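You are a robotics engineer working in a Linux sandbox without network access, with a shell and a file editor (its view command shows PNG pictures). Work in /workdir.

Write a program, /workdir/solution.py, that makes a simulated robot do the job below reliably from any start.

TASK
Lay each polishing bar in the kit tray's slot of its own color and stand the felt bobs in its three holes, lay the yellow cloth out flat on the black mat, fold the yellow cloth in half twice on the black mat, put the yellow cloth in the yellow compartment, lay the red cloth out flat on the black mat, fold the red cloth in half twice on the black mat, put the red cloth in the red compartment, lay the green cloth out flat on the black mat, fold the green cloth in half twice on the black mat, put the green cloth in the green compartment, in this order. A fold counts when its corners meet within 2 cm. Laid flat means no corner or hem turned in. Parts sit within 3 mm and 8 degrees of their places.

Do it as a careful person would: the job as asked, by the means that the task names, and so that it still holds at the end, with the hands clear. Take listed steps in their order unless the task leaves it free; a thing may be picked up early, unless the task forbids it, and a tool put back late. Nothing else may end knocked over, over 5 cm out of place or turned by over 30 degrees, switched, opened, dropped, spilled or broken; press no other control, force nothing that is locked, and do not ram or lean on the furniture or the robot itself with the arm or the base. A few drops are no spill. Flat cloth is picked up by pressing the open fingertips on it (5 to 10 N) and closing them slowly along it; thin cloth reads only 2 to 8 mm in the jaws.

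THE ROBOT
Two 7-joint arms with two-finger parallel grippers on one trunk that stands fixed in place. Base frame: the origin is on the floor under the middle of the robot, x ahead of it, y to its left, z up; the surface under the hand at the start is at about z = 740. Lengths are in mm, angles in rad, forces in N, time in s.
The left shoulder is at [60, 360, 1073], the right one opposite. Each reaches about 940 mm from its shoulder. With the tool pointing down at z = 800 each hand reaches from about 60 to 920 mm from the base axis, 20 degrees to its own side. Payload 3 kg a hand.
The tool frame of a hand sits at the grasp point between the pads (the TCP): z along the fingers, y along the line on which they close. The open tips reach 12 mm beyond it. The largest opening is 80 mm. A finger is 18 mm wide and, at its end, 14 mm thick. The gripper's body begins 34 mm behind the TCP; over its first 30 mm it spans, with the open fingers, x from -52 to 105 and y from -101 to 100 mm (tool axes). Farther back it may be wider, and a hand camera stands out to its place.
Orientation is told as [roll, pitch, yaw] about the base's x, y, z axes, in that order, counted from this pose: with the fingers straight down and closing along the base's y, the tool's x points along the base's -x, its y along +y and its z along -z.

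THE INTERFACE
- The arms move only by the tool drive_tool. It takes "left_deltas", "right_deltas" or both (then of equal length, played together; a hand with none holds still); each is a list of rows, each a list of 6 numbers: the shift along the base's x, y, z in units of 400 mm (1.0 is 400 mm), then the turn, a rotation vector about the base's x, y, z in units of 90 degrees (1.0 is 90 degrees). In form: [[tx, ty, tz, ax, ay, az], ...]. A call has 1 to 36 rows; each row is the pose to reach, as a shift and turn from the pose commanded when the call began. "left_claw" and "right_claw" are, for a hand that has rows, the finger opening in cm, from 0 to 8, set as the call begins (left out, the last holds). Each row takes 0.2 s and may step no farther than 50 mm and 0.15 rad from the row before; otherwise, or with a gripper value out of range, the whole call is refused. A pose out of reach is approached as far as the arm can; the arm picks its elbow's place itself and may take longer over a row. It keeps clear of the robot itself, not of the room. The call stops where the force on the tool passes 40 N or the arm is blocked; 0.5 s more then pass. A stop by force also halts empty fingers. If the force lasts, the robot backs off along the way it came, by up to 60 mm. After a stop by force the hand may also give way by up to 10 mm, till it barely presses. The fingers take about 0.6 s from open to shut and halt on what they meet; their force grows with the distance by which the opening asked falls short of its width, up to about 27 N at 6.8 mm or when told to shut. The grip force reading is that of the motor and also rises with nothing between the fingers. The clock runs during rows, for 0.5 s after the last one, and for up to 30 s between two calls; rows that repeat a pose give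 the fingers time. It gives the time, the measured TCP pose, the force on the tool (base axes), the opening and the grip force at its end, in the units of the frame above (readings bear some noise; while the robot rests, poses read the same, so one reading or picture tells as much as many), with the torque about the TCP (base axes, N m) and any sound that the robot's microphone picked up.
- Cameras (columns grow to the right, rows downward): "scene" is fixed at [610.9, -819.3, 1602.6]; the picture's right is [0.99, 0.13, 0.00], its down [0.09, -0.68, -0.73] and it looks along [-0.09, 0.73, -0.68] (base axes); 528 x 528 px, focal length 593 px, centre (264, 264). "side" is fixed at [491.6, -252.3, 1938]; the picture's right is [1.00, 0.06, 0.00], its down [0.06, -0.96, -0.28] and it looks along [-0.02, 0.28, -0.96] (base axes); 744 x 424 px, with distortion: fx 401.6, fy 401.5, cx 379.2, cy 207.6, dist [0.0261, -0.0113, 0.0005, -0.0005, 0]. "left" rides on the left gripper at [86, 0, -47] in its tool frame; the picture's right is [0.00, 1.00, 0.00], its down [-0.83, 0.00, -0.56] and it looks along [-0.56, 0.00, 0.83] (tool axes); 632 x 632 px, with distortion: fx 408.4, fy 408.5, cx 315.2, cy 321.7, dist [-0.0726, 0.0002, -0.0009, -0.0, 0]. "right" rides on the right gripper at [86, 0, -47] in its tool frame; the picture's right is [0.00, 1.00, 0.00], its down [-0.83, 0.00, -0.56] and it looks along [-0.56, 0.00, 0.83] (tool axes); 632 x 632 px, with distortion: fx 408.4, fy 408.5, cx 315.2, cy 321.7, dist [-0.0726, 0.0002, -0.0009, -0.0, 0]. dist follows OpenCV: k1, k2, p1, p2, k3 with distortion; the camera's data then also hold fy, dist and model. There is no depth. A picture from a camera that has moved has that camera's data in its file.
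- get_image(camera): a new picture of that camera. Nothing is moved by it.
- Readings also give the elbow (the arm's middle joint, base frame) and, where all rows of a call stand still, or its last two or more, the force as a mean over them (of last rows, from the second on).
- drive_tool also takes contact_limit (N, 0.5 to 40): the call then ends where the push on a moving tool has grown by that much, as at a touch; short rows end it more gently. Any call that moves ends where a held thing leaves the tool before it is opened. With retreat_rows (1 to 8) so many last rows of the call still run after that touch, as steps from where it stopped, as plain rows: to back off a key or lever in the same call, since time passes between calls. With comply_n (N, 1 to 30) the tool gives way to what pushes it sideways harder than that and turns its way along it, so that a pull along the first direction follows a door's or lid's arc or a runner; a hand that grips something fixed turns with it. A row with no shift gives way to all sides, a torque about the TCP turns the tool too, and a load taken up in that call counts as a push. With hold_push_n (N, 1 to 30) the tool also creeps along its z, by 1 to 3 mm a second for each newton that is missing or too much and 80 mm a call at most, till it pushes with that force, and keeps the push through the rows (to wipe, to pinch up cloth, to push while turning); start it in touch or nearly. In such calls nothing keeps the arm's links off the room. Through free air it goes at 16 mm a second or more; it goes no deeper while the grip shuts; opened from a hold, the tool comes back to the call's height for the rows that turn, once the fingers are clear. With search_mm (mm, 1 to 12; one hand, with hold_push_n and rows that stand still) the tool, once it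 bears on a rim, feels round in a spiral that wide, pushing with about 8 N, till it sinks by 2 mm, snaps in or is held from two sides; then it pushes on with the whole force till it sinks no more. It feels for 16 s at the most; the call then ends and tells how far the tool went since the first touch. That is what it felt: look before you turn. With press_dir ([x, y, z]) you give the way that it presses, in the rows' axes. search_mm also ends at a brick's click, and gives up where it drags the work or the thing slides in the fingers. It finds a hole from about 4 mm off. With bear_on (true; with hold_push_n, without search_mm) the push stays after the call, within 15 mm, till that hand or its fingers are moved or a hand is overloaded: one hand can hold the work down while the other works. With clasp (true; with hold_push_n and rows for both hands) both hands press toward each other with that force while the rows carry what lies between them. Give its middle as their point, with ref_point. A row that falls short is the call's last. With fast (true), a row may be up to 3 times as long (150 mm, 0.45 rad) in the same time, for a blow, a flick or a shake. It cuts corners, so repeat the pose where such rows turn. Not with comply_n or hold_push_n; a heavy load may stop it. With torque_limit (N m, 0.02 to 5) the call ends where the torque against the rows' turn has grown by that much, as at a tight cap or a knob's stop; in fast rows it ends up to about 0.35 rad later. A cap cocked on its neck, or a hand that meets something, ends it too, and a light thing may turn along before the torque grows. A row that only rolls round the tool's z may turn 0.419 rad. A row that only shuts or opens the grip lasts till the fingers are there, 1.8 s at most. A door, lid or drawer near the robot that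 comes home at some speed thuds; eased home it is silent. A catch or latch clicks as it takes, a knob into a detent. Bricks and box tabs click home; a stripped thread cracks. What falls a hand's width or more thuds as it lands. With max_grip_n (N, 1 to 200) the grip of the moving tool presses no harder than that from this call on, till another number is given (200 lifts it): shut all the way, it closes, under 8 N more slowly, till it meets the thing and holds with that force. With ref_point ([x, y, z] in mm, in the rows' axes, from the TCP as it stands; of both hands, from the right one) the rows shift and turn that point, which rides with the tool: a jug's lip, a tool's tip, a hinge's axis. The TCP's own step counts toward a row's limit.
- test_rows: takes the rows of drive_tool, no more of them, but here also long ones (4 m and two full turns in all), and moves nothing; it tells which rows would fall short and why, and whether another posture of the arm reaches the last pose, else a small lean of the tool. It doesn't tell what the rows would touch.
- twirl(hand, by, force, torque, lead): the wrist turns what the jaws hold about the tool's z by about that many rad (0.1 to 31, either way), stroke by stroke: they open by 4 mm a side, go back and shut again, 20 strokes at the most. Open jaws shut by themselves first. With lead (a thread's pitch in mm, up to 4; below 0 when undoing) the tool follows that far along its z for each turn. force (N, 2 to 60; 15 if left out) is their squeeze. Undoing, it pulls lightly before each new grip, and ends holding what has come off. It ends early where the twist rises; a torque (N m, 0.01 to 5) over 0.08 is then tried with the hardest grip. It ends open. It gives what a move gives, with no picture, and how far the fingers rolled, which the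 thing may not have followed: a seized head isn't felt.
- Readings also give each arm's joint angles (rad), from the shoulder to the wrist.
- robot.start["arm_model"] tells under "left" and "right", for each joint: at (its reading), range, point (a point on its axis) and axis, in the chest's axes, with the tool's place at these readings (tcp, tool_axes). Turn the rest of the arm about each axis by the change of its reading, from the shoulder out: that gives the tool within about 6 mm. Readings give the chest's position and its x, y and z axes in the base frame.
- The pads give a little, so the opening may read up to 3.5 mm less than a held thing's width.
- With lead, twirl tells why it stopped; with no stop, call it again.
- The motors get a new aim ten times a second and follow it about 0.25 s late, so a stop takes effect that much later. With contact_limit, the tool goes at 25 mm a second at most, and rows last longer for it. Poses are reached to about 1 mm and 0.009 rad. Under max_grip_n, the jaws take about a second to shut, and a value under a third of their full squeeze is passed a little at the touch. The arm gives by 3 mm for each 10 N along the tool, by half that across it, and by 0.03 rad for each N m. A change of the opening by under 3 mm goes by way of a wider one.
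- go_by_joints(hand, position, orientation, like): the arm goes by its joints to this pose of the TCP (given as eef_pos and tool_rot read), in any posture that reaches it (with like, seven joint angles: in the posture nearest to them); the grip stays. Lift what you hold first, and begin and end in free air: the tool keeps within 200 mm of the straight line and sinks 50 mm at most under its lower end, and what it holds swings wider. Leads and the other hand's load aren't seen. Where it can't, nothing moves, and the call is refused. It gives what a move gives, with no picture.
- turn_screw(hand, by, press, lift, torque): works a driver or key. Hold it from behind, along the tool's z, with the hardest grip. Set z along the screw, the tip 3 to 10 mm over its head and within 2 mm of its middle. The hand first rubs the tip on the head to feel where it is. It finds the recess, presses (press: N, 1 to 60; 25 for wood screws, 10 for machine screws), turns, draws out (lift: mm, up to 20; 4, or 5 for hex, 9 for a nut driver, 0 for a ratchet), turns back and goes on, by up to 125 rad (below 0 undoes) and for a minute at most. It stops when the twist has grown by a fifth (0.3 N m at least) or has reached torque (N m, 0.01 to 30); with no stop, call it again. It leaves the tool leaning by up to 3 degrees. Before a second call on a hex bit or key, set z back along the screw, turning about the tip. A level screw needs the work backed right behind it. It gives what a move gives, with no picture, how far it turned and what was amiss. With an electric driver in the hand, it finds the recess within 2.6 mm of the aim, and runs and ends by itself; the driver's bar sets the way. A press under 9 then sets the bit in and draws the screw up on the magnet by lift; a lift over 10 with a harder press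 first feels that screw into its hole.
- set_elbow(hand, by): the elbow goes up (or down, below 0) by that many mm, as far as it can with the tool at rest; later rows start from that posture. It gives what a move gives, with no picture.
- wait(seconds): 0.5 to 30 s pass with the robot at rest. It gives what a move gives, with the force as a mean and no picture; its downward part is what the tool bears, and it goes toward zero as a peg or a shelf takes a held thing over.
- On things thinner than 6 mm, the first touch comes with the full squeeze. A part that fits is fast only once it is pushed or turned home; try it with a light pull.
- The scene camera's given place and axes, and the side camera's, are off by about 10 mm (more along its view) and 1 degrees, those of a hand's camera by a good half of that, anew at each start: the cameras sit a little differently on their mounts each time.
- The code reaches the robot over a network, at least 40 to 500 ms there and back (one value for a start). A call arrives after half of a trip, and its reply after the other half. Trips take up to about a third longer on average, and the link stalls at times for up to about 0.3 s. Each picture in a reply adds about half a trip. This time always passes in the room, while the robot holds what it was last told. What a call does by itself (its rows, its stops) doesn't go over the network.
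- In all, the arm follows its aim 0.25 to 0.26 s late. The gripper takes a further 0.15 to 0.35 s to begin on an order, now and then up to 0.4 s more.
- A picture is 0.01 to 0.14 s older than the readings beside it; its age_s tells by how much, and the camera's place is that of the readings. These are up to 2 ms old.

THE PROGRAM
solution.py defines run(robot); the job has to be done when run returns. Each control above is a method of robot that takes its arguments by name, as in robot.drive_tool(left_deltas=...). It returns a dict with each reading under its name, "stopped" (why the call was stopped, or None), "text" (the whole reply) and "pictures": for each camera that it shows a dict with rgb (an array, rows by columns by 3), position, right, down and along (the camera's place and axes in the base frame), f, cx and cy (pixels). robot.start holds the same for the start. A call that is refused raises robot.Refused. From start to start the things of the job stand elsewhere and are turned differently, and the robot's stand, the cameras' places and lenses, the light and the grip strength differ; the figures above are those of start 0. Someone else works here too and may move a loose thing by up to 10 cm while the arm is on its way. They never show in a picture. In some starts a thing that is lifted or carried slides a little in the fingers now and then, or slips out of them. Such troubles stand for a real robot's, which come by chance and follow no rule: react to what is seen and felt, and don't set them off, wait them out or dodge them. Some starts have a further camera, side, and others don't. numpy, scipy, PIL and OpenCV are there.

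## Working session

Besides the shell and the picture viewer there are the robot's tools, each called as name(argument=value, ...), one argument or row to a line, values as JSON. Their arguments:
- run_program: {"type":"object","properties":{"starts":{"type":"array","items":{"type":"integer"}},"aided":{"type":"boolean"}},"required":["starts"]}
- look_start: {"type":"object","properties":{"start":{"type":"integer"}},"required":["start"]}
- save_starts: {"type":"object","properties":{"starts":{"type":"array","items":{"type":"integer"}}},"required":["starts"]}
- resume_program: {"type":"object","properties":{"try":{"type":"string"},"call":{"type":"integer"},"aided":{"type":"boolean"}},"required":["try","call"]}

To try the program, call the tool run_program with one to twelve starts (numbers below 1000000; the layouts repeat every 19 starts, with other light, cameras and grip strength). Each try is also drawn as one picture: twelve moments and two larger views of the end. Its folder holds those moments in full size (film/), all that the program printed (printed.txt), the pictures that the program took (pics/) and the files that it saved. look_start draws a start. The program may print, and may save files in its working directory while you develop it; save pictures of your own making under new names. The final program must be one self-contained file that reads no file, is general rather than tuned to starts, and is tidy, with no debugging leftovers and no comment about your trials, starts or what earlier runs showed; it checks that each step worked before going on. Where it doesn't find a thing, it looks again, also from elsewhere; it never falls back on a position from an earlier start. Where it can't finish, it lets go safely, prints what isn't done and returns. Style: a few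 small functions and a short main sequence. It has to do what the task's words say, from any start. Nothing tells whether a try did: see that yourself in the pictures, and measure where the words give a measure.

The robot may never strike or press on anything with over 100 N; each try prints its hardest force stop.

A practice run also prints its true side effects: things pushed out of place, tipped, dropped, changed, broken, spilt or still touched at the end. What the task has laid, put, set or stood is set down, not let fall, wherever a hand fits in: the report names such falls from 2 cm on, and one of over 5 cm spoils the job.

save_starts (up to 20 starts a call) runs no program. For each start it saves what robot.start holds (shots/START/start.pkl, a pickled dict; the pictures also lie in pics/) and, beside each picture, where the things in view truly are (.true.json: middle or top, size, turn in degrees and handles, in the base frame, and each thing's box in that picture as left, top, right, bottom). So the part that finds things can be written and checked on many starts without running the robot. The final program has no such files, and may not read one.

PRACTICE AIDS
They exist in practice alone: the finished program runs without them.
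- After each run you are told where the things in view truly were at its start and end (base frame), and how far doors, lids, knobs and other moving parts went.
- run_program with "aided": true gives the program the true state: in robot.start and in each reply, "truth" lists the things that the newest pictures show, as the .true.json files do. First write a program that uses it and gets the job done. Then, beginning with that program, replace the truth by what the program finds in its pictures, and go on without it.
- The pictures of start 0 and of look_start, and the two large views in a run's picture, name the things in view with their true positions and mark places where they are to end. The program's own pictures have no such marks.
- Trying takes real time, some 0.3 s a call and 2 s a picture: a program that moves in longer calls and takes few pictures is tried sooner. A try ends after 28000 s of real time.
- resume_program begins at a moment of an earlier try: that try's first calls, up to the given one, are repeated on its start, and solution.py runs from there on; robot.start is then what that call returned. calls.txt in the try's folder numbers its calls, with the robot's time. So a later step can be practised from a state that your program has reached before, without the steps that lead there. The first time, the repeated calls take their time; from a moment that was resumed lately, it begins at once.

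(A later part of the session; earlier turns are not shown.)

```bash
cd /workdir; cat src/d_spread.py
```

```text
# ---------------------------------------------------------------- seeing cloth

CLOTH, LAYER = 243.0, 1.4


class Cloth:
    """A cloth's outline as seen from above."""

    def __init__(self, plan, mask):
        self.plan, self.mask = plan, mask
        self.area = mask.sum() * plan.cell ** 2
        self.edge = gaussian_filter1d(plan.place(outline(mask)), 1.0, axis=0, mode="wrap")
        self.middle = plan.place(np.argwhere(mask).mean(axis=0)[::-1])

    def foothold(self, hand, yaws, merit):
        """The place of highest merit where both open fingers stand on the cloth, and the tool's yaw."""
        depth = cv2.distanceTransform(self.mask.astype(np.uint8), cv2.DIST_L2, 5)
        cells = np.argwhere(self.mask)[::5]
        points, options = self.plan.place(cells[:, ::-1]), []
        worth = merit(points) - 3 * np.maximum(overreach(hand, points) + 30, 0)
        for yaw in yaws:
            reach = heading(yaw + PI / 2)[:2] * (PINCH / 2 + 7)
            footing = np.min([map_coordinates(depth, (cells + k * reach).T, order=0) for k in (-1, 0, 1)], axis=0)
            score = worth + 10 * np.minimum(footing - 8, 0)
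            options.append((score.max(), points[score.argmax()], yaw))
        return max(options, key=lambda option: option[0])[1:]

    def yaw(self, about):
        return wrap(box_round(self.edge)[3], PI / 2, about)

    def corners(self, ahead):
        """The two corners on the side that faces ahead: the one to the left of that way, and the other."""
        return [self.edge[np.argmax(self.edge @ (ahead + side * np.cross(UP, ahead)))] for side in (1, -1)]

    def quadrangle(self, about):
        """Where the straight lines along the four sides cross, and how far the outline strays from them."""
        lines = []
        for side in range(4):
            out = heading(self.yaw(about) + side * PI / 2)
            a, b = self.corners(out)
            lines.append(self.rim((a + b) / 2, out, 0.38 * norm(a - b)))
        corners = np.array([at(np.linalg.solve([m[:2], n[:2]], [m @ p, n @ q]), p[2])
                            for (p, m), (q, n) in zip(lines, lines[1:] + lines[:1])])
        stray = np.abs(np.max([(self.edge - p) @ n for p, n in lines], axis=0)).max()
        return corners, max(stray, cdist(corners, self.edge).min(axis=1).max())

    def rim(self, point, out, reach=30):
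        """Where the outline that faces out passes point, and the way it faces there."""
        along = np.cross(UP, out)
        a, b = (self.edge - point) @ along, (self.edge - point) @ out
        near = (np.abs(a) < reach) & (np.abs(b) < 45)
        if near.sum() < reach:
            raise Trouble("the cloth's edge is not where it should be")
        slope, offset = siegelslopes(b[near], a[near])
        return point + offset * out, unit(out - slope * along)


def find_cloth(picture, colour, near, reach=300, cell=1.0):
    """The largest piece of this colour round near that is no mere mark, or None."""
    plan = Plan(picture, near, reach, cell)
    mask = ~opened(~(coloured(plan.rgb, colour) > 0), 7)
    parts = patches(opened(mask, 3), 5000)
    return Cloth(plan, parts[0]) if parts else None


def view_mat(rig, mat, colour, hand="right"):
    """The cloth on the mat as this hand sees it."""
    if hand == "right":
        take_over(rig, hand)
    travel(rig, hand, *rig.viewpoint(hand, mat, 400, outward(hand, 0, 0.3)), jaws=80, rest=1)
    cloth = find_cloth(rig.look(hand), colour, mat + 2 * UP)
    if not cloth:
        raise Trouble("the cloth is not on the mat")
    log('CLOTH area %.3f' % (cloth.area / CLOTH ** 2), *box_round(cloth.edge))
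    return cloth


# ---------------------------------------------------------------- handling cloth

PINCH = 48.0  # the jaws' opening before a pinch
TUCK = -0.06  # this lean keeps the right hand's camera above the filled tray
INSET = 14.0  # a hem is pinched this far from its ends


def pair(middle, yaw, span, lean=0.0):
    """Poses of the hands side by side, closing along yaw and leaning apart."""
    return {hand: (middle + SIDE[hand] * span / 2 * heading(yaw + PI / 2), outward(hand, yaw, -lean)) for hand in HANDS}


def stand(axes, opening):
    """How high the TCP is when the lowest edge of a finger touches a level."""
    return np.abs(axes[2]) @ vec(9, opening / 2 + 14, TIP)


def press(rig, hands, force):
    for _ in range(3):
        if not rig.stay(hands, 3, hold_push_n=force):
            return


def touch(rig, holds, surface, opening, force):
    """Set each hand's fingers down at its (point, axes) and press."""
    low = {hand: (at(point, surface + stand(axes, opening)), axes) for hand, (point, axes) in holds.items()}
    ways = {hand: [(point + 11 * UP, axes)] for hand, (point, axes) in low.items()}
    for hand in sorted(holds, reverse=True):
        point, axes = low[hand]
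        if norm((rig.tcp(hand) - point)[:2]) > 50:
            travel(rig, hand, point + 70 * UP, axes, point[2] + 70, jaws=opening)
        elif abs(rig.width(hand) - opening) > 20:
            rig.stay([hand], jaws=opening)
    rig.move(ways, jaws=opening, rest=1)
    if any(norm(rig.tcp(hand) - way[-1][0]) > 8 for hand, way in ways.items()):
        raise Trouble("the hands do not get to the cloth")
    rig.follow({hand: [(point + 4 * UP, axes)] for hand, (point, axes) in low.items()}, step=5, rest=1)
    rig.follow({hand: [(point + 0.5 * UP, axes)] for hand, (point, axes) in low.items()}, step=1.5)
    press(rig, holds, force)


def slide(rig, goals, force, step=5):
    """Push the pressing fingers to each hand's (point, axes), taking the cloth along."""
    for _ in range(5):
        ways = {}
        for hand, (point, axes) in goals.items():
            rise = stand(axes, rig.width(hand)) - stand(rig.axes(hand), rig.width(hand))
            goal = at(point, rig.tcp(hand)[2] + rise)
            ways[hand] = [(at(rig.tcp(hand) + 0.25 * (goal - rig.tcp(hand)), goal[2]), axes), (goal, axes)]
        if not rig.follow(ways, step=step, hold_push_n=force):
            return
        press(rig, goals, force)


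def lift(rig, hands, height):
    rig.follow({hand: [(rig.tcp(hand) + height * UP, None)] for hand in hands}, step=20)


def pinch(rig, holds, surface, force=7):
    """Press open fingers on the cloth at each hand's (point, axes) and close them along it."""
    for opening in (PINCH, PINCH + 6, PINCH + 12):
        touch(rig, holds, surface, opening, force)
        for _ in range(3):
            if not rig.stay(holds, jaws=0, hold_push_n=force):
                break
            press(rig, holds, force)
        log('PINCH', opening, [(h[0], rig.width(h)) for h in holds])
        holds = {hand: pose for hand, pose in holds.items() if rig.width(hand) < 1.1}
        if not holds:
            return
        lift(rig, holds, 12)
    raise Trouble("the fingers missed the cloth")


def let_go(rig, hands, sweep=np.zeros(3)):
    """Open the fingers, brush the pinched ridge over, and lift the hands."""
    rig.stay(hands, jaws=40)
    rig.move({hand: [(rig.tcp(hand) + sweep, None), (rig.tcp(hand) + 1.3 * sweep + 20 * UP, None),
                     (rig.tcp(hand) + 1.3 * sweep + 90 * UP, None)] for hand in hands}, step=20)


def held_span(rig):
    return norm((rig.tcp("left") - rig.tcp("right"))[:2])


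def hang(rig, middle, yaw, span, lean=0.0):
    """Lift what both hands hold and carry it, turning as one, until it hangs from middle."""
    left, right = rig.tcp("left"), rig.tcp("right")
    first = np.r_[at((left + right) / 2, max(left[2], right[2], middle[2] - 60)), bearing(left - right) - PI / 2, held_span(rig)]
    stations = [pair(row[:3], *row[3:], lean)
                for row in np.linspace(first, np.r_[middle, yaw, span], 2 + int(abs(yaw - first[3]) / 0.3))[1:]]
    rig.move({hand: [(at(rig.tcp(hand), first[2]), None)] + [poses[hand] for poses in stations] for hand in HANDS},
             step=35, ease=True, rest=2)
    if min(map(rig.width, HANDS)) < 0.6:
        raise Trouble("the cloth slipped out of the fingers")


def pull_taut(rig, most):
    """Draw the left hand away until the cloth between the hands is just tight; gives their distance."""
    line = unit(at(rig.tcp("left") - rig.tcp("right"), 0))
    was = held_span(rig)
    st = rig.follow({"left": [(rig.tcp("left") + most * line, None)]}, step=2, contact_limit=3)
    log('TAUT', was, held_span(rig), bool(st))
    return held_span(rig) - 3


def lay(rig, tail, yaw, forward, span, depth, lean=0.0, slack=0.0, ending=((-18, 48), (14, 18))):
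    """Let the cloth hang that deep between the hands and lay it from tail on, forward (1) or backward (-1) along yaw.

    The ending's stations give the hands' way from where the cloth would end, and their height.
    """
    ahead = forward * heading(yaw)
    hang(rig, tail - 15 * ahead + (depth + 75) * UP, yaw, span, lean)
    if slack:
        span = pull_taut(rig, slack)
    stations = [pair(tail + (depth + TIP) * UP, yaw, span, lean)]
    stations += [pair(tail + (depth + along) * ahead + up * UP, yaw, span, lean) for along, up in ending]
    rig.move({hand: [poses[hand] for poses in stations] for hand in HANDS}, step=20, ease=True)
    return ahead, span


# ---------------------------------------------------------------- spreading a cloth

HANG_HEIGHT = 530.0  # above the mat


def watching(hand, apex, turn):
    """The pose from which a hand's camera looks level at a cloth that hangs from apex."""
    axes = outward(hand, -SIDE[hand] * turn, 0.6 - PI / 2)
    return apex - 300 * (unit(at(axes[:, 2], 0)) + UP), axes


def tip_rays(picture, colour, apex):
    """Rays to the three lowest tips in the outline of the cloth that hangs from apex."""
    parts = patches(opened(coloured(picture.rgb, colour) > 0, 3), 400)
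    if not parts:
        raise Trouble("no cloth hangs from the hand")
    axis = picture.project(apex - np.outer(np.arange(40, 260, 20), UP))
    rays = picture.rays(min(map(outline, parts), key=lambda edge: cdist(axis, edge).min(axis=1).mean()))
    facing = unit(at(apex - picture.eye, 0))
    drop = -rays[:, 2] * ((apex - picture.eye) @ facing) / (rays @ facing)
    rays, drop = np.roll(rays, -drop.argmin(), axis=0), gaussian_filter1d(np.roll(drop, -drop.argmin()), 2)
    return rays[sorted(find_peaks(drop, prominence=2)[0], key=lambda i: -drop[i])[:3]]


def lowest_tip(rig, holder, colour):
    """The lowest tip of the hanging cloth on which three pictures from the free hand agree."""
    free, apex, pictures = OTHER[holder], rig.tcp(holder), []
    for turn in (0.45, -0.3, 0.07):
        rig.go(free, *watching(free, apex, turn), jaws=80, rest=1)
        pictures.append(rig.look(free))
    eyes = [picture.eye for picture in pictures]
    tips = [meeting(eyes, rays) for rays in product(*(tip_rays(picture, colour, apex) for picture in pictures))]
    tips = [(point, miss) for point, miss in tips if norm((point - apex)[:2]) < 150 and norm(point - apex) < 370]
    if not tips:
        raise Trouble("the hanging cloth shows no tip")
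    return min(tips, key=lambda tip: tip[0][2] + 6 * tip[1])[0]


def catch(rig, holder, colour):
    """Take the lowest tip of the hanging cloth with the free hand; gives the length between the hands."""
    free, apex = OTHER[holder], rig.tcp(holder)
    aside, level = vec(0, SIDE[free], 0), outward(free, 0, -PI / 2)
    for _ in range(3):
        goal = lowest_tip(rig, holder, colour) + 12 * UP
        log('TIP', goal - apex)
        rig.go(free, goal + 110 * aside, level, jaws=70, rest=1)
        rig.go(free, goal, step=35)
        rig.stay([free], jaws=0)
        if rig.width(free) > 0.6:
            return norm(goal - apex)
        rig.go(free, goal + 110 * aside, jaws=70)
    raise Trouble("the fingers missed the hanging cloth")


def hand_over(rig, holder, apex, length):
    """Bring the caught tip up to apex and let the holder go."""
    free, mirror, slack = OTHER[holder], vec(1, SIDE[holder], 1), np.clip(0.7 * length, 150, 200)
    rig.move({free: [(apex + mirror * vec(0, -90, -220), outward(free, 0, -0.8)),
                     (apex + mirror * vec(0, -20, -110), outward(free))],
              holder: [(apex + mirror * vec(0, slack - 120, -80), None),
                       (apex + mirror * vec(0, slack - 20, -150), outward(holder, 0, -0.7))]}, ease=True)
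    rig.stay([holder], jaws=70)
    rig.move({free: [(apex, outward(free))], holder: [watching(holder, apex, 0.45)]}, ease=True)


def take_diagonal(rig, mat, colour, cloth):
    """Pick the cloth up anyhow and pass it from hand to hand until they hold opposite corners; gives their distance."""
    point, yaw = cloth.foothold("left", np.linspace(-1.2, 0.9, 8), lambda p: np.linalg.norm(p - cloth.middle, axis=1))
    take_over(rig, "left")
    pinch(rig, {"left": (point, tool(yaw))}, mat[2])
    apex, holder = mat + vec(-10, -30, HANG_HEIGHT), "left"
    rig.move({"left": [(at(point, mat[2] + 340), None), (apex, outward("left"))],
              "right": [watching("right", apex, 0.45)]}, ease=True)
    length = catch(rig, holder, colour)
    for _ in range(4):
        hand_over(rig, holder, apex, length)
        holder = OTHER[holder]
        length = catch(rig, holder, colour)
        log('LEN', length)
        if length > 258:
            break
    return length + 15


def open_up(rig, mat, colour, span):
    """Lay the cloth, held by opposite corners, as a triangle; take its tip instead of one and lay it as a square."""
    middle = vec(max(mat[0] + 100, 578), mat[1] + span / 2 - 125, mat[2])
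    rig.move({hand: [pose] for hand, pose in pair(middle + 330 * UP, 0, span).items()}, ease=True)
    let_go(rig, ["left"], 20 * lay(rig, middle - vec(12, 0, 0), 0, -1, span, 178)[0])
    cloth, held = view_mat(rig, mat, colour, "left"), at(rig.tcp("right"), mat[2] + 2)
    tip = max(cloth.edge, key=lambda p: p[0] - 0.5 * abs(norm(p - held) - 235))
    hem = unit(held - tip)
    inward = np.cross(UP, hem) * np.sign(np.cross(UP, hem) @ (cloth.middle - tip))
    pinch(rig, {"left": (tip + 36 * inward + 20 * hem, outward("left", wrap(bearing(inward), PI)))}, mat[2])
    lay(rig, mat + vec(143, -10, 0), 0, -1, 208, 200, slack=30, ending=((0, 48), (18, 24)))
    let_go(rig, HANDS)


def hem_holds(cloth, forward, inside):
    """Where the hands hold the far (1) or near (-1) hem, that far inside it, and their yaw."""
    ends = cloth.corners(forward * heading(cloth.yaw(0)))[::forward]
    yaw = bearing(ends[0] - ends[1]) - PI / 2
    offsets = {hand: forward * inside * heading(yaw) + SIDE[hand] * INSET * heading(yaw + PI / 2) for hand in HANDS}
    return {hand: end - offsets[hand] for hand, end in zip(HANDS, ends)}, yaw


def lay_anew(rig, mat, cloth, forward, tab=10.0):
    """Lift the cloth by its far (1) or near (-1) hem and lay it that way; this hem ends folded under."""
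    points, yaw = hem_holds(cloth, forward, tab + PINCH / 2)
    pinch(rig, {hand: (point, outward(hand, yaw, -TUCK)) for hand, point in points.items()}, mat[2])
    depth, drag = CLOTH - tab - PINCH, 50
    tail = mat + vec(forward * (MAT / 2 - PINCH / 2 - depth - drag), -8, 0)
    ahead, _ = lay(rig, tail, 0, forward, held_span(rig) - 4, depth, TUCK, slack=24, ending=((drag - 32, 48), (drag, 18)))
    let_go(rig, HANDS, 22 * ahead)


def draw(rig, mat, cloth, forward, reach, force=4):
    """Press shut fingers on the far (1) or near (-1) hem and draw it out to reach from the mat's middle."""
    points, yaw = hem_holds(cloth, forward, 20)
    touch(rig, {hand: (point, outward(hand, yaw, -TUCK)) for hand, point in points.items()}, mat[2], 4, force)
    slide(rig, pair(mat + vec(forward * (reach - 20), -8, 0), 0, held_span(rig), TUCK), force)
    lift(rig, HANDS, 40)
```

```bash
cd /workdir; cat exp/e10.py; cat dev.py
```

```text
def flatness(cloth):
    try: Q,stray=cloth.quadrangle(0)
    except Trouble: log('QUAD none'); return 0,99
    s=[norm(Q[i]-Q[i-1]) for i in range(4)]
    log('QUAD',*s,'diag',norm(Q[0]-Q[2]),norm(Q[1]-Q[3]),'stray',float(stray)); return min(s),stray
def fold1(rig,mat,cloth,delta):
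    u=heading(cloth.yaw(0)); v=np.cross(UP,u); mids={}
    for h in HANDS:
        out=SIDE[h]*v; a,b=cloth.corners(out); p,n=cloth.rim((a+b)/2,out)
        mids[h]=p-(INSET-1)*n-u*delta/2; log('SIDE',h,norm(a-b))
    yaw=bearing(mids['left']-mids['right'])-PI/2
    pinch(rig,{h:(mids[h],outward(h,yaw,-TUCK)) for h in HANDS},mat[2])
    y=PI/4; depth=(CLOTH-PINCH)/2
    let_go(rig,HANDS,22*lay(rig,mat-76*heading(y),y,1,held_span(rig)-2,depth,.05,slack=12)[0])
def fold2(rig,mat,cloth,colour,bare,inside):
    v=heading(cloth.yaw(PI/4)); a,b=cloth.corners(-v); q,n=cloth.rim((a+b)/2,-v,50); log('SIDE',norm(a-b))
    yaw=bearing(-n)-PI/2; o,m=cloth.rim(q-n*122,-n,40); log('WIDTH',norm(o-q)); R=['right']; lean=.15
    def hover(q):
        rig.go('right',at(q,mat[2]+100),outward('right',yaw,-lean),jaws=PINCH,rest=2)
        c=find_cloth(rig.look('right'),colour,at(q,mat[2]+.7),80,.5); p,_=c.rim(at(q,mat[2]+.7),n,36); log('REFINE',(p-q)@n); return p
    q=hover(q)
    for k in range(2):
        touch(rig,{'right':(q-n*22,outward('right',yaw))},mat[2]+1.4,PINCH+12,4)
        slide(rig,{'right':(q-n*(22+bare),outward('right',yaw))},4,3); lift(rig,R,20)
        q=hover(q)
        holds={'right':(q-n*(inside-12*np.sin(lean)),outward('right',yaw,-lean))}
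        if k==0: holds['left']=(o+n*(11-12*np.sin(lean)),outward('left',yaw,-lean))
        pinch(rig,holds,mat[2]+.7); rig.look('right')
        was={h:rig.tcp(h) for h in HANDS}; lift(rig,HANDS,50); p=rig.look('right'); rig.look('left')
        left=find_cloth(p,colour,at(q,mat[2]+.7),80,.5)
        pts=at(q,mat[2]+.7)-n*np.arange(3,12)[:,None,None]+np.cross(UP,n)*np.arange(-10,10)[:,None]
        share=float((coloured(p.sample(pts),colour)>0).mean()); log('UNDER',share)
        if share<.5 or k: break
        rig.follow({h:[(was[h]+3*UP,None)] for h in HANDS},step=10)
        press(rig,R,4); rig.stay(R,jaws=PINCH,hold_push_n=4); lift(rig,R,30)
    let_go(rig,HANDS,22*lay(rig,mat+vec(-40,15,0),0,1,held_span(rig),(CLOTH-PINCH)/2,lean)[0])
def inspect(rig,corner,pitch=-.1):
    rig.go('right',*rig.viewpoint('right',corner,165,outward('right',-PI/4,pitch)),jaws=80,rest=1); rig.look('right')
def stow(rig,mat,cloth,colour,kind,goal):
    R=['right']
    for k in range(2):
        u=heading(cloth.yaw(0)); a,b=cloth.corners(u); edge,out=cloth.rim((a+b)/2,u); L=norm(edge-cloth.rim(sum(cloth.corners(-u))/2,-u)[0])
        op,force,thick=((44,10,5.6),(34,10,5.6),(54,10,5.6),(44,20,4.5))[(kind+k)%4]
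        ax=lambda o:spin(min(thick/(o+14),.22)*np.cross(UP,out))@outward('right',wrap(bearing(out),PI))
        touch(rig,{'right':(edge-(op/2-4)*out,ax(op))},mat[2]+1,op,force); start=rig.tcp('right'); rig.look('right')
        steps=np.linspace(op,0,int(op/7)+1)[1:]
        for i,o in enumerate(steps):
            goal_=start-out*(op-max(o,8))/2
            rig.follow({'right':[(at(goal_,rig.tcp('right')[2]),ax(o))]},step=2.5,jaws=o,hold_push_n=force)
            if i in(1,3): rig.look('right')
        rig.stay(R,jaws=0); log('CLAMP',op,force,thick,rig.width('right')); rig.look('right')
        if rig.width('right')>4.6 or k: break
        rig.stay(R,jaws=op,hold_push_n=5); lift(rig,R,60); cloth=view_mat(rig,mat,colour)
    hang_=L-op+4
    rig.move({'right':[(rig.tcp('right')+25*UP,None),(rig.tcp('right')+(hang_+60)*UP-40*out,outward('right'))]},step=20,ease=True,rest=1)
    rig.go('left',*rig.viewpoint('left',rig.tcp('right')-50*UP,300,outward('left',-.9,-.5)),rest=1); rig.look('left')
    tail=goal-vec(L/2+8,0,0)
    rig.move({'left':[rest_pose('left')],'right':[(rig.tcp('right')+30*UP,None),(tail+vec(0,0,hang_+85),None)]},step=30,ease=True,rest=2)
    rig.move({'right':[(tail+vec(0,0,hang_+TIP),None),(tail+vec(hang_-14,0,48),None),(tail+vec(hang_+12,0,24),None)]},step=15,ease=True)
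    rig.look('right')
    rig.stay(R,jaws=50); rig.look('right'); lift(rig,R,90)
    rig.go('right',*rig.viewpoint('right',goal,260,outward('right',0,.4)),jaws=80,rest=1); rig.look('right')
def drop(rig,mat):
    held=[h for h in HANDS if .6<rig.width(h)<15]
    if held:
        rig.follow({h:[(at(rig.tcp(h),max(rig.tcp(h)[2],900)),None),(at(mat,max(rig.tcp(h)[2],900))+vec(0,SIDE[h]*70,0),outward(h)),(mat+vec(0,SIDE[h]*70,50),None)] if h in held else [(at(rig.tcp(h),1000),None),rest_pose(h)] for h in HANDS}); let_go(rig,held)
    else: lift(rig,HANDS,60); rig.stay(HANDS,jaws=80)
def run(robot):
    robot=Spy(robot); rig=Rig(robot); w=which(robot); log('layout',w); colour='yellow'
    try:
        mat,yaw=calibrate(rig); log('mat',mat,np.degrees(yaw)); mat[2]+=.8
        near=mat+vec(113,-252,TRAY_HEIGHT-3); ins=survey(rig,'right',near,lambda p:find_insert(p,near),'insert')
        goal=at(ins.middle-166*heading(ins.yaw),mat[2]+3)
        near=at(mat+vec(90,200,0),mat[2]+10)
        cloth=survey(rig,'left',near,lambda p:find_cloth(p,colour,near),'cloth')
        for k in range(3):
            try: open_up(rig,mat,colour,take_diagonal(rig,mat,colour,cloth))
            except Trouble as e: log('TROUBLE',e); drop(rig,mat)
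            cloth=view_mat(rig,mat,colour); flatness(cloth)
            if cloth.area>.7*CLOTH**2: break
        else: return
        park(rig,'right'); tab,force=((10,4),(4,4),(10,6))[w%3]; log('VARIANT',tab,force); F=1
        for j in range(3):
            try:
                lay_anew(rig,mat,cloth,F,tab); cloth=view_mat(rig,mat,colour); flatness(cloth)
                draw(rig,mat,cloth,-F,min(146,mat[0]-296) if F>0 else 146,force)
            except Trouble as e: log('TROUBLE',e); drop(rig,mat)
            cloth=view_mat(rig,mat,colour); m,stray=flatness(cloth); F=-F
            if m>234 and stray<8: break
            if cloth.area<.7*CLOTH**2: return
        delta=(4,8)[w//2%2]; log('DELTA',delta)
        fold1(rig,mat,cloth,delta); cloth=view_mat(rig,mat,colour); flatness(cloth)
        fold2(rig,mat,cloth,colour,(12,17)[w%2],4); cloth=view_mat(rig,mat,colour); flatness(cloth)
        inspect(rig,cloth.corners(vec(-1,0,0))[0])
        stow(rig,mat,cloth,colour,(w+w//4)%4,goal)
    except Exception: log(traceback.format_exc())


# ---------------------------------------------------------------- DEV
import time, pickle, traceback
def log(*a):
    with open('log.txt','a') as f: print(*[str(np.round(x.astype(float),1).tolist()).replace(' ','') if isinstance(x,np.ndarray) else ('%.2f'%x if isinstance(x,float) else x) for x in a],file=f)
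class Spy:
    def __init__(s,robot):
        s._r=robot; s.start=robot.start; s.Refused=robot.Refused; s.last=robot.start; s.n=0; s.k=0; s.t0=time.time()
    def _who(s):
        return '/'.join(f.name for f in traceback.extract_stack()[:-2] if f.name not in('drive','follow','move','go','stay','look','wait','run','<module>','_run','<lambda>','<dictcomp>','<listcomp>') and f.filename==traceback.extract_stack()[-1].filename)[-48:]
    def drive_tool(s,**kw):
        if 'left_deltas' in kw and 'right_deltas' in kw and len(kw['left_deltas'])>8 and hasattr(s._r,'test_rows'):
            r=s._r.test_rows(left_deltas=kw['left_deltas'],right_deltas=kw['right_deltas']); s.k+=1
            if s.k==1 or 'short by' in r['text']: log('test',list(r)[:5],r['text'][:300].replace('\n','|'))
        L=s.last=s._r.drive_tool(**kw); hs=[h for h in HANDS if h+'_deltas' in kw]
        log('t%.0f'%L['t'],s._who(),'n%d'%len(kw[hs[0]+'_deltas']),*['%s%s F%s w%s g%.0f'%(h[0],str(np.round(L[h+'_eef_pos'],1).tolist()).replace(' ',''),str(np.round(L[h+'_wrist_force']).astype(int).tolist()).replace(' ',''),L[h+'_width'],L[h+'_grip_force'])+(' T%s'%str(np.round(100*np.array(L[h+'_ft_torque'])@tool(*L[h+'_tool_rot'][::-1])).astype(int).tolist()[:2]).replace(' ','') if 'hold_push_n' in kw else '') for h in hs],(L['stopped'] or '')[:100],*[l[:200] for l in L['text'].split('\n') if not l.startswith(('left_','right_','left j','right j','t:','chest','stopped','stops so'))])
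        return L
    def wait(s,**kw):
        s.last=s._r.wait(**kw); return s.last
    def test_rows(s,**kw):
        r=s._r.test_rows(**kw); log('test',r['text'][:200]); return r
    def get_image(s,camera):
        r=s._r.get_image(camera=camera); s.n+=1
        p=dict(r['pictures'][camera]); p['truth']=r.get('truth'); p['state']={k:v for k,v in s.last.items() if k not in('pictures','truth','text')}; p['cam']=camera; p['who']=s._who()
        p['rgb']=cv2.imencode('.png',p['rgb'])[1]
        if RIG and camera in HANDS: p['mount']=RIG[0].mount[camera]; p['gains']=RIG[0].gains[camera]; p['place']=RIG[0].camera[camera][0]
        pickle.dump(p,open('s%03d.pkl'%s.n,'wb')); log('  pic',s.n,camera,p['who'])
        return r
    def __getattr__(s,k): return getattr(s._r,k)
RIG=[]
_init=Rig.__init__
def _init2(self,robot):
    _init(self,robot); RIG[:]=[self]
Rig.__init__=_init2
def seed(robot):
    return int(abs(robot.start['left_eef_pos'][0])*10)
def which(robot):
    return min(IDS,key=lambda s:abs(IDS[s]-robot.start['left_eef_pos'][0]))
IDS={0: 564.2, 1: 460.8, 2: 507.4, 3: 591.9, 4: 500.1, 5: 537.1, 6: 498.7, 7: 587.8, 8: 592.0, 9: 498.0, 10: 444.6, 11: 512.4, 12: 453.9, 13: 481.7, 14: 437.4, 15: 452.8, 16: 461.4, 17: 487.4, 18: 426.4}
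```

```bash
cd /workdir; cat src/c_parts.py; cat exp/e2.py; cat exp/e9.py
```

```text
# ---------------------------------------------------------------- bars and bobs

BAR_COLOURS = ("white", "brown", "blue")
BAR_LENGTH, BAR_WIDTH, BAR_HEIGHT = 90.0, 28.0, 24.0
BOB_WIDTH, BOB_LENGTH, BOB_TOP = 18.0, 52.0, 58.0
TRAY_HEIGHT, TRAY_FLOOR = 34.0, 6.0
SLOT_PITCH, MARK_TO_SLOT, SLOT_DEPTH, HOLE_DEPTH = 52.0, 63.0, 11.0, 20.0
REST_JOINTS = vec(-0.1, -0.5, 0, 2.6, 0, 1.1, -1.7)
SURVEY = ((0, 0, 380), (0, 0, 500), (-60, 170, 450), (-60, -170, 450), (-200, 0, 450))  # shift in x and y, distance


class Insert:
    """The part of the tray with the slots and holes, known from the coloured mark before each slot."""

    def __init__(self, marks):
        self.yaw = wrap(box_round(np.array(list(marks.values())))[3] + PI / 2, PI)
        ahead, across, row = heading(self.yaw), heading(self.yaw + PI / 2), np.mean(list(marks.values()), axis=0)
        self.middle = row + MARK_TO_SLOT * ahead
        self.slots = {colour: self.middle + across * SLOT_PITCH * round((mark - row) @ across / SLOT_PITCH)
                      for colour, mark in marks.items()}
        self.holes = [self.middle + MARK_TO_SLOT * ahead + across * SLOT_PITCH * i for i in (-1, 0, 1)]

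    def covers(self, point):
        offset = (point - self.middle) @ spin(UP * self.yaw)
        return max(abs(offset[:2])) < 80


def find_insert(picture, near):
    plan = Plan(picture, near, 200, 0.6)
    for marks in product(*([middle for middle, _ in faces(plan, colour, 25, 21, 3.5)] for colour in BAR_COLOURS)):
        gaps = sorted(norm(a - b) for a, b in combinations(marks, 2))
        if np.allclose(gaps, vec(1, 1, 2) * SLOT_PITCH, atol=2.5):
            return Insert(dict(zip(BAR_COLOURS, marks)))
    return None


def find_bars(picture, colour, near):
    return faces(Plan(picture, near, 250), colour, BAR_LENGTH - 1, BAR_WIDTH - 1, 5)


def find_bobs(picture, near):
    return faces(Plan(picture, near, 220, 0.7), "white", BOB_WIDTH - 1, BOB_WIDTH - 1, 3.5)


def overreach(hand, point):
    """How far beyond the easy reach of an upright tool a point on the table lies."""
    return np.linalg.norm(point[..., :2] - vec(60, SIDE[hand] * 360), axis=-1) - 780


def upright(hand, point, yaw):
    """Tool axes for taking something there, leaning no more than the reach asks for."""
    return tool(yaw, -np.clip(overreach(hand, point) / 170, 0, 0.4))


def park(rig, hand):
    """Send a hand to its rest and untwist its arm."""
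    point, axes = rest_pose(hand)
    if norm(rig.tcp(hand) - point) > 10:
        rig.move({hand: [(at(rig.tcp(hand), max(rig.tcp(hand)[2], 900)), None), (point, axes)]})
    if np.abs(rig.state[hand + "_joint angles"] - REST_JOINTS).max() > 0.7:
        log('UNTWIST', hand, np.array(rig.state[hand + "_joint angles"]))
        try:
            rig.state = rig.robot.go_by_joints(hand=hand, position=point.tolist(), orientation=[0, 0, -SIDE[hand] * PI / 2],
                                               like=REST_JOINTS.tolist())
            log('UNTWISTED', np.array(rig.state[hand + "_joint angles"]), rig.state['t'])
        except rig.robot.Refused as e:
            log('REFUSED', e)


def take_over(rig, hand):
    """Send the other hand out of this one's way."""
    park(rig, OTHER[hand])


def travel(rig, hand, point, axes, clear=890, **options):
    """Go there by way of a height that clears everything on the table."""
    here, way = rig.tcp(hand), []
    if norm((point - here)[:2]) > 30:
        way = [(at(end, clear), turned) for end, turned in ((here, None), (point, axes)) if end[2] < clear]
    rig.move({hand: way + [(point, axes)]}, **options)


def survey(rig, hand, near, find, what):
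    """Look for something about near, from one place after another."""
    take_over(rig, hand)
    for dx, dy, distance in SURVEY:
        target = near + vec(dx, dy, 0)
        axes = tool(0, np.interp(target[0], [520, 720], [0.45, 0.1]))
        travel(rig, hand, *rig.viewpoint(hand, target, distance, axes), jaws=80, rest=1)
        found = find(rig.look(hand))
        if found:
            return found
    raise Trouble(f"{what} is not in sight")


def pick_up(rig, hand, top, yaw, find, width, depth):
    """Take the part whose top was seen there, the TCP so deep below that top; find gives (top, yaw) pairs."""
    take_over(rig, hand)
    for _ in range(4):
        travel(rig, hand, top + 60 * UP, upright(hand, top, wrap(yaw, PI)), jaws=width + 8, rest=1)
        seen = [found for found in find(rig.look(hand), top) if norm(found[0] - top) < 130]
        if not seen:
            raise Trouble("the part is no longer there")
        was, (top, yaw) = top, min(seen, key=lambda found: norm(found[0] - top))
        if norm(top - was) < 8:
            break
    axes = upright(hand, top, wrap(yaw, PI))
    rig.go(hand, top + (TIP + 6) * UP, axes)
    blocked = rig.follow({hand: [(top - depth * UP, axes)]}, contact_limit=6)
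    if not blocked:
        rig.stay([hand], jaws=0)
    holds = not blocked and abs(rig.width(hand) - width + 1.5) < 3.5
    grip = (rig.tcp(hand) - top) @ spin(UP * wrap(yaw, PI))
    if not holds:
        rig.stay([hand], jaws=width + 8)
    rig.go(hand, rig.tcp(hand) + 35 * UP, step=20)
    if not holds:
        raise Trouble("the fingers missed the part")
    return grip


def lower_into(rig, hand, place, axes, depth, offsets):
    """Lower what is held, its foot at the rim when the TCP is at place, until it has sunk that deep."""
    for offset in offsets:
        rig.go(hand, place + offset + 4 * UP, axes, step=25, rest=1)
        rig.follow({hand: [(place + offset - (depth + 12) * UP, axes)]}, contact_limit=3, step=4)
        log('   sunk', place[2] - rig.tcp(hand)[2], offset)
        if rig.tcp(hand)[2] < place[2] - 0.6 * depth:
            return True
        rig.go(hand, at(rig.tcp(hand), place[2] + 4))
    return False
def truth(robot,name,near):
    T=[t for t in robot.last.get('truth') or [] if name in t['name'] and 'centre' in t]
    if not T: return None
    t=min(T,key=lambda t:norm(vec(*t['centre'])-near)); return t['centre'],t.get('yaw'),t.get('tilt')
def parts(robot,rig,mat):
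    table=mat[2]-MAT_THICK
    near=at(mat+vec(80,-250,0),table+TRAY_HEIGHT)
    insert=survey(rig,'right',near,lambda p:find_insert(p,near),'the tray'); log('insert',insert.middle,np.degrees(insert.yaw))
    rig.move({'right':[rest_pose('right')]})
    for colour in BAR_COLOURS:
      try:
        near=at(mat+vec(230,-70,0),table+BAR_HEIGHT)
        find=lambda p,near:[b for b in find_bars(p,colour,near) if not insert.covers(b[0])]
        top,yaw=survey(rig,'left',near,lambda p:find(p,near),'bar')[0]
        hand='left'
        grip=pick_up(rig,hand,top,yaw,find,BAR_WIDTH,-1.5); log('grip',grip,truth(robot,colour+' pol',top))
        pitch=rig.state[hand+'_tool_rot'][1]
        travel(rig,hand,insert.middle+vec(0,0,110),tool(insert.yaw,pitch),rest=1)
        insert=find_insert(rig.look(hand),insert.middle) or insert; log('insert',insert.middle,np.degrees(insert.yaw))
        place=insert.slots[colour]+spin(UP*insert.yaw)@grip+BAR_HEIGHT*UP; axes=tool(insert.yaw,pitch)
        rig.go(hand,place+20*UP,axes,rest=1); rig.look(hand); robot.wait(seconds=.5); log('held',truth(robot,colour+' pol',place),rig.tcp(hand))
        ok=lower_into(rig,hand,place,axes,SLOT_DEPTH,[vec(x,y,0) for x,y in((0,0),(1.2,0),(-1.2,0),(0,1),(0,-1),(2.4,0),(-2.4,0))])
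        rig.stay([hand],jaws=38); rig.go(hand,rig.tcp(hand)+90*UP,rest=1); rig.look(hand); robot.wait(seconds=.5)
        log('RESULT',colour,ok,truth(robot,colour+' pol',place))
      except Trouble as e: log('TROUBLE',e)
    for k in range(3):
      try:
        near=at(mat+vec(280,-240,0),table+BOB_TOP)
        find=lambda p,near:[(b[0],0.0) for b in find_bobs(p,near) if not insert.covers(b[0])]
        hand='right'
        top,yaw=min(survey(rig,hand,near,lambda p:find(p,near),'bob'),key=lambda b:b[0][0])
        grip=pick_up(rig,hand,top,yaw,find,BOB_WIDTH,8); log('grip',grip,truth(robot,'bob',top))
        pitch=rig.state[hand+'_tool_rot'][1]
        travel(rig,hand,insert.middle+vec(15,0,120),tool(insert.yaw,pitch),rest=1)
        insert=find_insert(rig.look(hand),insert.middle) or insert; log('insert',insert.middle,np.degrees(insert.yaw))
        place=insert.holes[k]+spin(UP*insert.yaw)@grip+BOB_LENGTH*UP; axes=tool(insert.yaw,pitch)
        rig.go(hand,place+15*UP,axes,rest=1); rig.look(hand); robot.wait(seconds=.5); log('held',truth(robot,'bob',place),rig.tcp(hand))
        ok=lower_into(rig,hand,place,axes,HOLE_DEPTH,[vec(x,y,0) for x,y in((0,0),(.8,0),(-.8,0),(0,.8),(0,-.8),(1.6,0),(-1.6,0),(2.4,0),(-2.4,0))])
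        rig.stay([hand],jaws=28); rig.go(hand,rig.tcp(hand)+70*UP,rest=1); rig.look(hand); robot.wait(seconds=.5)
        log('RESULT bob',k,ok,truth(robot,'bob',place))
      except Trouble as e: log('TROUBLE',e)
def hang(robot,rig,mat,colour):
    near=at(mat+vec(90,200,0),mat[2]+10)
    plan,mask=survey(rig,'left',near,lambda p:find_cloth(p,colour,near),'cloth')
    point,yaw=heap_pinch(plan,mask,40); log('heap',point,yaw)
    travel(rig,'left',at(point,830),tool(yaw),jaws=40)
    rig.follow({'left':[(at(point,mat[2]+20),None)]},step=20)
    pinch(rig,['left'])
    rig.follow({'left':[(rig.tcp('left')+40*UP,None)]},step=20)
    station=vec(470,100,HANG_HEIGHT); holder='left'
    rig.move({'left':[(at(point,1080),None),(station,outward('left'))],'right':[watching('right',station,.45)]},ease=True)
    for it in range(2):
        free=OTHER[holder]; s=SIDE[free]
        tip,err=lowest_tip(rig,holder,colour); log('tip',tip,err,'len',norm(tip-station))
        level=outward(free,0,-PI/2); goal=at(tip,max(tip[2]+12,925))
        rig.go(free,goal+vec(0,s*110,0),level,jaws=60,rest=1); rig.look(free)
        rig.go(free,goal,step=35); rig.stay([free],jaws=0); rig.look(free)
        away=unit(goal-station)
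        st=rig.follow({free:[(goal+45*away,None)]},contact_limit=3)
        ln=norm(rig.tcp(free)-rig.tcp(holder)); log('span',ln,st,rig.width(free))
        if not st:
            rig.go(free,goal+vec(0,s*110,0),jaws=60); continue
        d=np.clip(.7*ln,150,200)
        rig.follow({free:[(at(station,1050)+vec(0,s*90,0),outward(free,0,-.8)),(at(station,1160)+vec(0,s*20,0),outward(free))],holder:[(at(station,1190)+vec(0,-s*(d-120),0),None),(at(station,1120)+vec(0,s*(20-d),0),outward(holder,0,-.7))]},ease=True)
        rig.stay([holder],jaws=70)
        rig.follow({free:[(station,outward(free))],holder:[watching(holder,station,.45)]},ease=True)
        holder=free
    free=OTHER[holder]
    tip,err=lowest_tip(rig,holder,colour); log('tip',tip,err,'len',norm(tip-station))
    rig.look(holder)
    scan(rig,holder,station)
def scan(rig,holder,station):
    free=OTHER[holder]
    for a in np.linspace(-2.4,2.4,9):
        rig.go(holder,station,outward(holder,a),ease=True,rest=1); rig.look(free)
    rig.go(holder,station,outward(holder,1.2),ease=True,rest=1); rig.look(free)
def run(robot):
    robot=Spy(robot); rig=Rig(robot); w=which(robot); log('layout',w)
    try:
        mat,yaw=calibrate(rig); log('mat',mat,np.degrees(yaw))
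        parts(robot,rig,mat)
        hang(robot,rig,mat,('yellow','red','green')[w%3])
    except Exception: log(traceback.format_exc())
def flatness(cloth):
    try: Q,stray=cloth.quadrangle(0)
    except Trouble: log('QUAD none'); return 0,99
    s=[norm(Q[i]-Q[i-1]) for i in range(4)]
    log('QUAD',*s,'diag',norm(Q[0]-Q[2]),norm(Q[1]-Q[3]),'stray',float(stray)); return min(s),stray
def fold1(rig,mat,cloth,delta):
    u=heading(cloth.yaw(-PI/2)); v=np.cross(UP,u); mids={}
    for h in HANDS:
        out=SIDE[h]*v; a,b=cloth.corners(out); p,n=cloth.rim((a+b)/2,out)
        mids[h]=p-(INSET-1)*n-u*delta/2; log('SIDE',h,norm(a-b))
    yaw=bearing(mids['left']-mids['right'])-PI/2
    pinch(rig,{h:(mids[h],outward(h,yaw,-.1)) for h in HANDS},mat[2])
    y=PI/4; depth=(CLOTH-PINCH)/2
    let_go(rig,HANDS,22*lay(rig,mat-76*heading(y),y,1,held_span(rig)-2,depth,.1,slack=12)[0])
def fold2(rig,mat,cloth,colour,bare,inside):
    v=heading(cloth.yaw(PI/4)); a,b=cloth.corners(-v); q,n=cloth.rim((a+b)/2,-v,50); log('SIDE',norm(a-b))
    yaw=bearing(-n)-PI/2; o,m=cloth.rim(q-n*122,-n,40); log('WIDTH',norm(o-q)); R=['right']; lean=.15
    def hover(q):
        rig.go('right',at(q,mat[2]+100),outward('right',yaw,-lean),jaws=PINCH,rest=2)
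        c=find_cloth(rig.look('right'),colour,at(q,mat[2]+.7),80,.5); p,_=c.rim(at(q,mat[2]+.7),n,36); log('REFINE',(p-q)@n); return p
    q=hover(q)
    for k in range(2):
        touch(rig,{'right':(q-n*22,outward('right',yaw))},mat[2]+1.4,PINCH+12,4)
        slide(rig,{'right':(q-n*(22+bare),outward('right',yaw))},4,3); lift(rig,R,20)
        q=hover(q)
        holds={'right':(q-n*(inside-12*np.sin(lean)),outward('right',yaw,-lean))}
        if k==0: holds['left']=(o+n*(11-12*np.sin(lean)),outward('left',yaw,-lean))
        pinch(rig,holds,mat[2]+.7); rig.look('right')
        was={h:rig.tcp(h) for h in HANDS}; lift(rig,HANDS,50); p=rig.look('right'); rig.look('left')
        left=find_cloth(p,colour,at(q,mat[2]+.7),80,.5)
        pts=at(q,mat[2]+.7)-n*np.arange(3,12)[:,None,None]+np.cross(UP,n)*np.arange(-10,10)[:,None]
        share=float((coloured(p.sample(pts),colour)>0).mean()); log('UNDER',share)
        if share<.5 or k: break
        rig.follow({h:[(was[h]+3*UP,None)] for h in HANDS},step=10)
        press(rig,R,4); rig.stay(R,jaws=PINCH,hold_push_n=4); lift(rig,R,30)
    let_go(rig,HANDS,22*lay(rig,mat+vec(-40,15,0),0,1,held_span(rig),(CLOTH-PINCH)/2,lean)[0])
def inspect(rig,corner,pitch=-.1):
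    rig.go('right',*rig.viewpoint('right',corner,165,outward('right',-PI/4,pitch)),jaws=80,rest=1); rig.look('right')
def stow(rig,mat,cloth,colour,kind,goal):
    R=['right']
    for k in range(2):
        u=heading(cloth.yaw(0)); a,b=cloth.corners(u); edge,out=cloth.rim((a+b)/2,u); L=norm(edge-cloth.rim(sum(cloth.corners(-u))/2,-u)[0])
        op,force,thick=((44,10,5.6),(34,10,5.6),(54,10,5.6),(44,20,4.5))[(kind+k)%4]
        ax=lambda o:spin(min(thick/(o+14),.22)*np.cross(UP,out))@outward('right',wrap(bearing(out),PI))
        touch(rig,{'right':(edge-(op/2-4)*out,ax(op))},mat[2]+1,op,force); start=rig.tcp('right'); rig.look('right')
        steps=np.linspace(op,0,int(op/7)+1)[1:]
        for i,o in enumerate(steps):
            goal_=start-out*(op-max(o,8))/2
            rig.follow({'right':[(at(goal_,rig.tcp('right')[2]),ax(o))]},step=2.5,jaws=o,hold_push_n=force)
            if i in(1,3): rig.look('right')
        rig.stay(R,jaws=0); log('CLAMP',op,force,thick,rig.width('right')); rig.look('right')
        if rig.width('right')>4.6 or k: break
        rig.stay(R,jaws=op,hold_push_n=5); lift(rig,R,60); cloth=view_mat(rig,mat,colour)
    hang_=L-op+4
    rig.move({'right':[(rig.tcp('right')+25*UP,None),(rig.tcp('right')+(hang_+60)*UP-40*out,outward('right'))]},step=20,ease=True,rest=1)
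    rig.go('left',*rig.viewpoint('left',rig.tcp('right')-50*UP,300,outward('left',-.9,-.5)),rest=1); rig.look('left')
    tail=goal-vec(L/2+8,0,0)
    rig.move({'left':[rest_pose('left')],'right':[(rig.tcp('right')+30*UP,None),(tail+vec(0,0,hang_+85),None)]},step=30,ease=True,rest=2)
    rig.move({'right':[(tail+vec(0,0,hang_+TIP),None),(tail+vec(hang_-14,0,48),None),(tail+vec(hang_+12,0,24),None)]},step=15,ease=True)
    rig.look('right')
    rig.stay(R,jaws=50); rig.look('right'); lift(rig,R,90)
    rig.go('right',*rig.viewpoint('right',goal,260,outward('right',0,.4)),jaws=80,rest=1); rig.look('right')
def drop(rig,mat):
    held=[h for h in HANDS if .6<rig.width(h)<15]
    if held:
        rig.follow({h:[(at(rig.tcp(h),max(rig.tcp(h)[2],900)),None),(at(mat,max(rig.tcp(h)[2],900))+vec(0,SIDE[h]*70,0),outward(h)),(mat+vec(0,SIDE[h]*70,50),None)] if h in held else [(at(rig.tcp(h),1000),None),rest_pose(h)] for h in HANDS}); let_go(rig,held)
    else: lift(rig,HANDS,60); rig.stay(HANDS,jaws=80)
def run(robot):
    robot=Spy(robot); rig=Rig(robot); w=which(robot); log('layout',w); colour='yellow'
    try:
        mat,yaw=calibrate(rig); log('mat',mat,np.degrees(yaw)); mat[2]+=.8
        near=mat+vec(113,-252,TRAY_HEIGHT-3); ins=survey(rig,'right',near,lambda p:find_insert(p,near),'insert')
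        goal=at(ins.middle-166*heading(ins.yaw),mat[2]+3)
        near=at(mat+vec(90,200,0),mat[2]+10)
        cloth=survey(rig,'left',near,lambda p:find_cloth(p,colour,near),'cloth')
        for k in range(2):
            try: open_up(rig,mat,colour,take_diagonal(rig,mat,colour,cloth))
            except Trouble as e: log('TROUBLE',e); drop(rig,mat)
            cloth=view_mat(rig,mat,colour); flatness(cloth)
            if cloth.area>.7*CLOTH**2: break
        else: return
        park(rig,'right')
        for j in range(4):
            tab,back=((30,22),(34,14),(26,18))[(w+j//2)%3]; log('LAYFLAT',j,tab,back)
            try:
                if j%2==0: lay_flat(rig,mat,cloth,tab,back)
                elif m<234:
                    P,y=far_hem(cloth,22); ends=cloth.corners(-heading(y))
                    draw_out(rig,mat,P,{h:(P[h]+heading(y)*max(CLOTH-22+8-(P[h]-e)@heading(y),8),outward(h,SKEW,-TUCK)) for h,e in zip(HANDS,ends)})
                else: continue
            except Trouble as e: log('TROUBLE',e); drop(rig,mat)
            cloth=view_mat(rig,mat,colour); m,stray=flatness(cloth)
            if m>234 and stray<8: break
            if cloth.area<.7*CLOTH**2: return
        delta=(4,8)[w//2%2]; log('DELTA',delta)
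        fold1(rig,mat,cloth,delta); cloth=view_mat(rig,mat,colour); flatness(cloth)
        fold2(rig,mat,cloth,colour,(12,17)[w%2],4); cloth=view_mat(rig,mat,colour); flatness(cloth)
        inspect(rig,cloth.corners(vec(-1,0,0))[0])
        stow(rig,mat,cloth,colour,(w+w//4)%4,goal)
    except Exception: log(traceback.format_exc())
```

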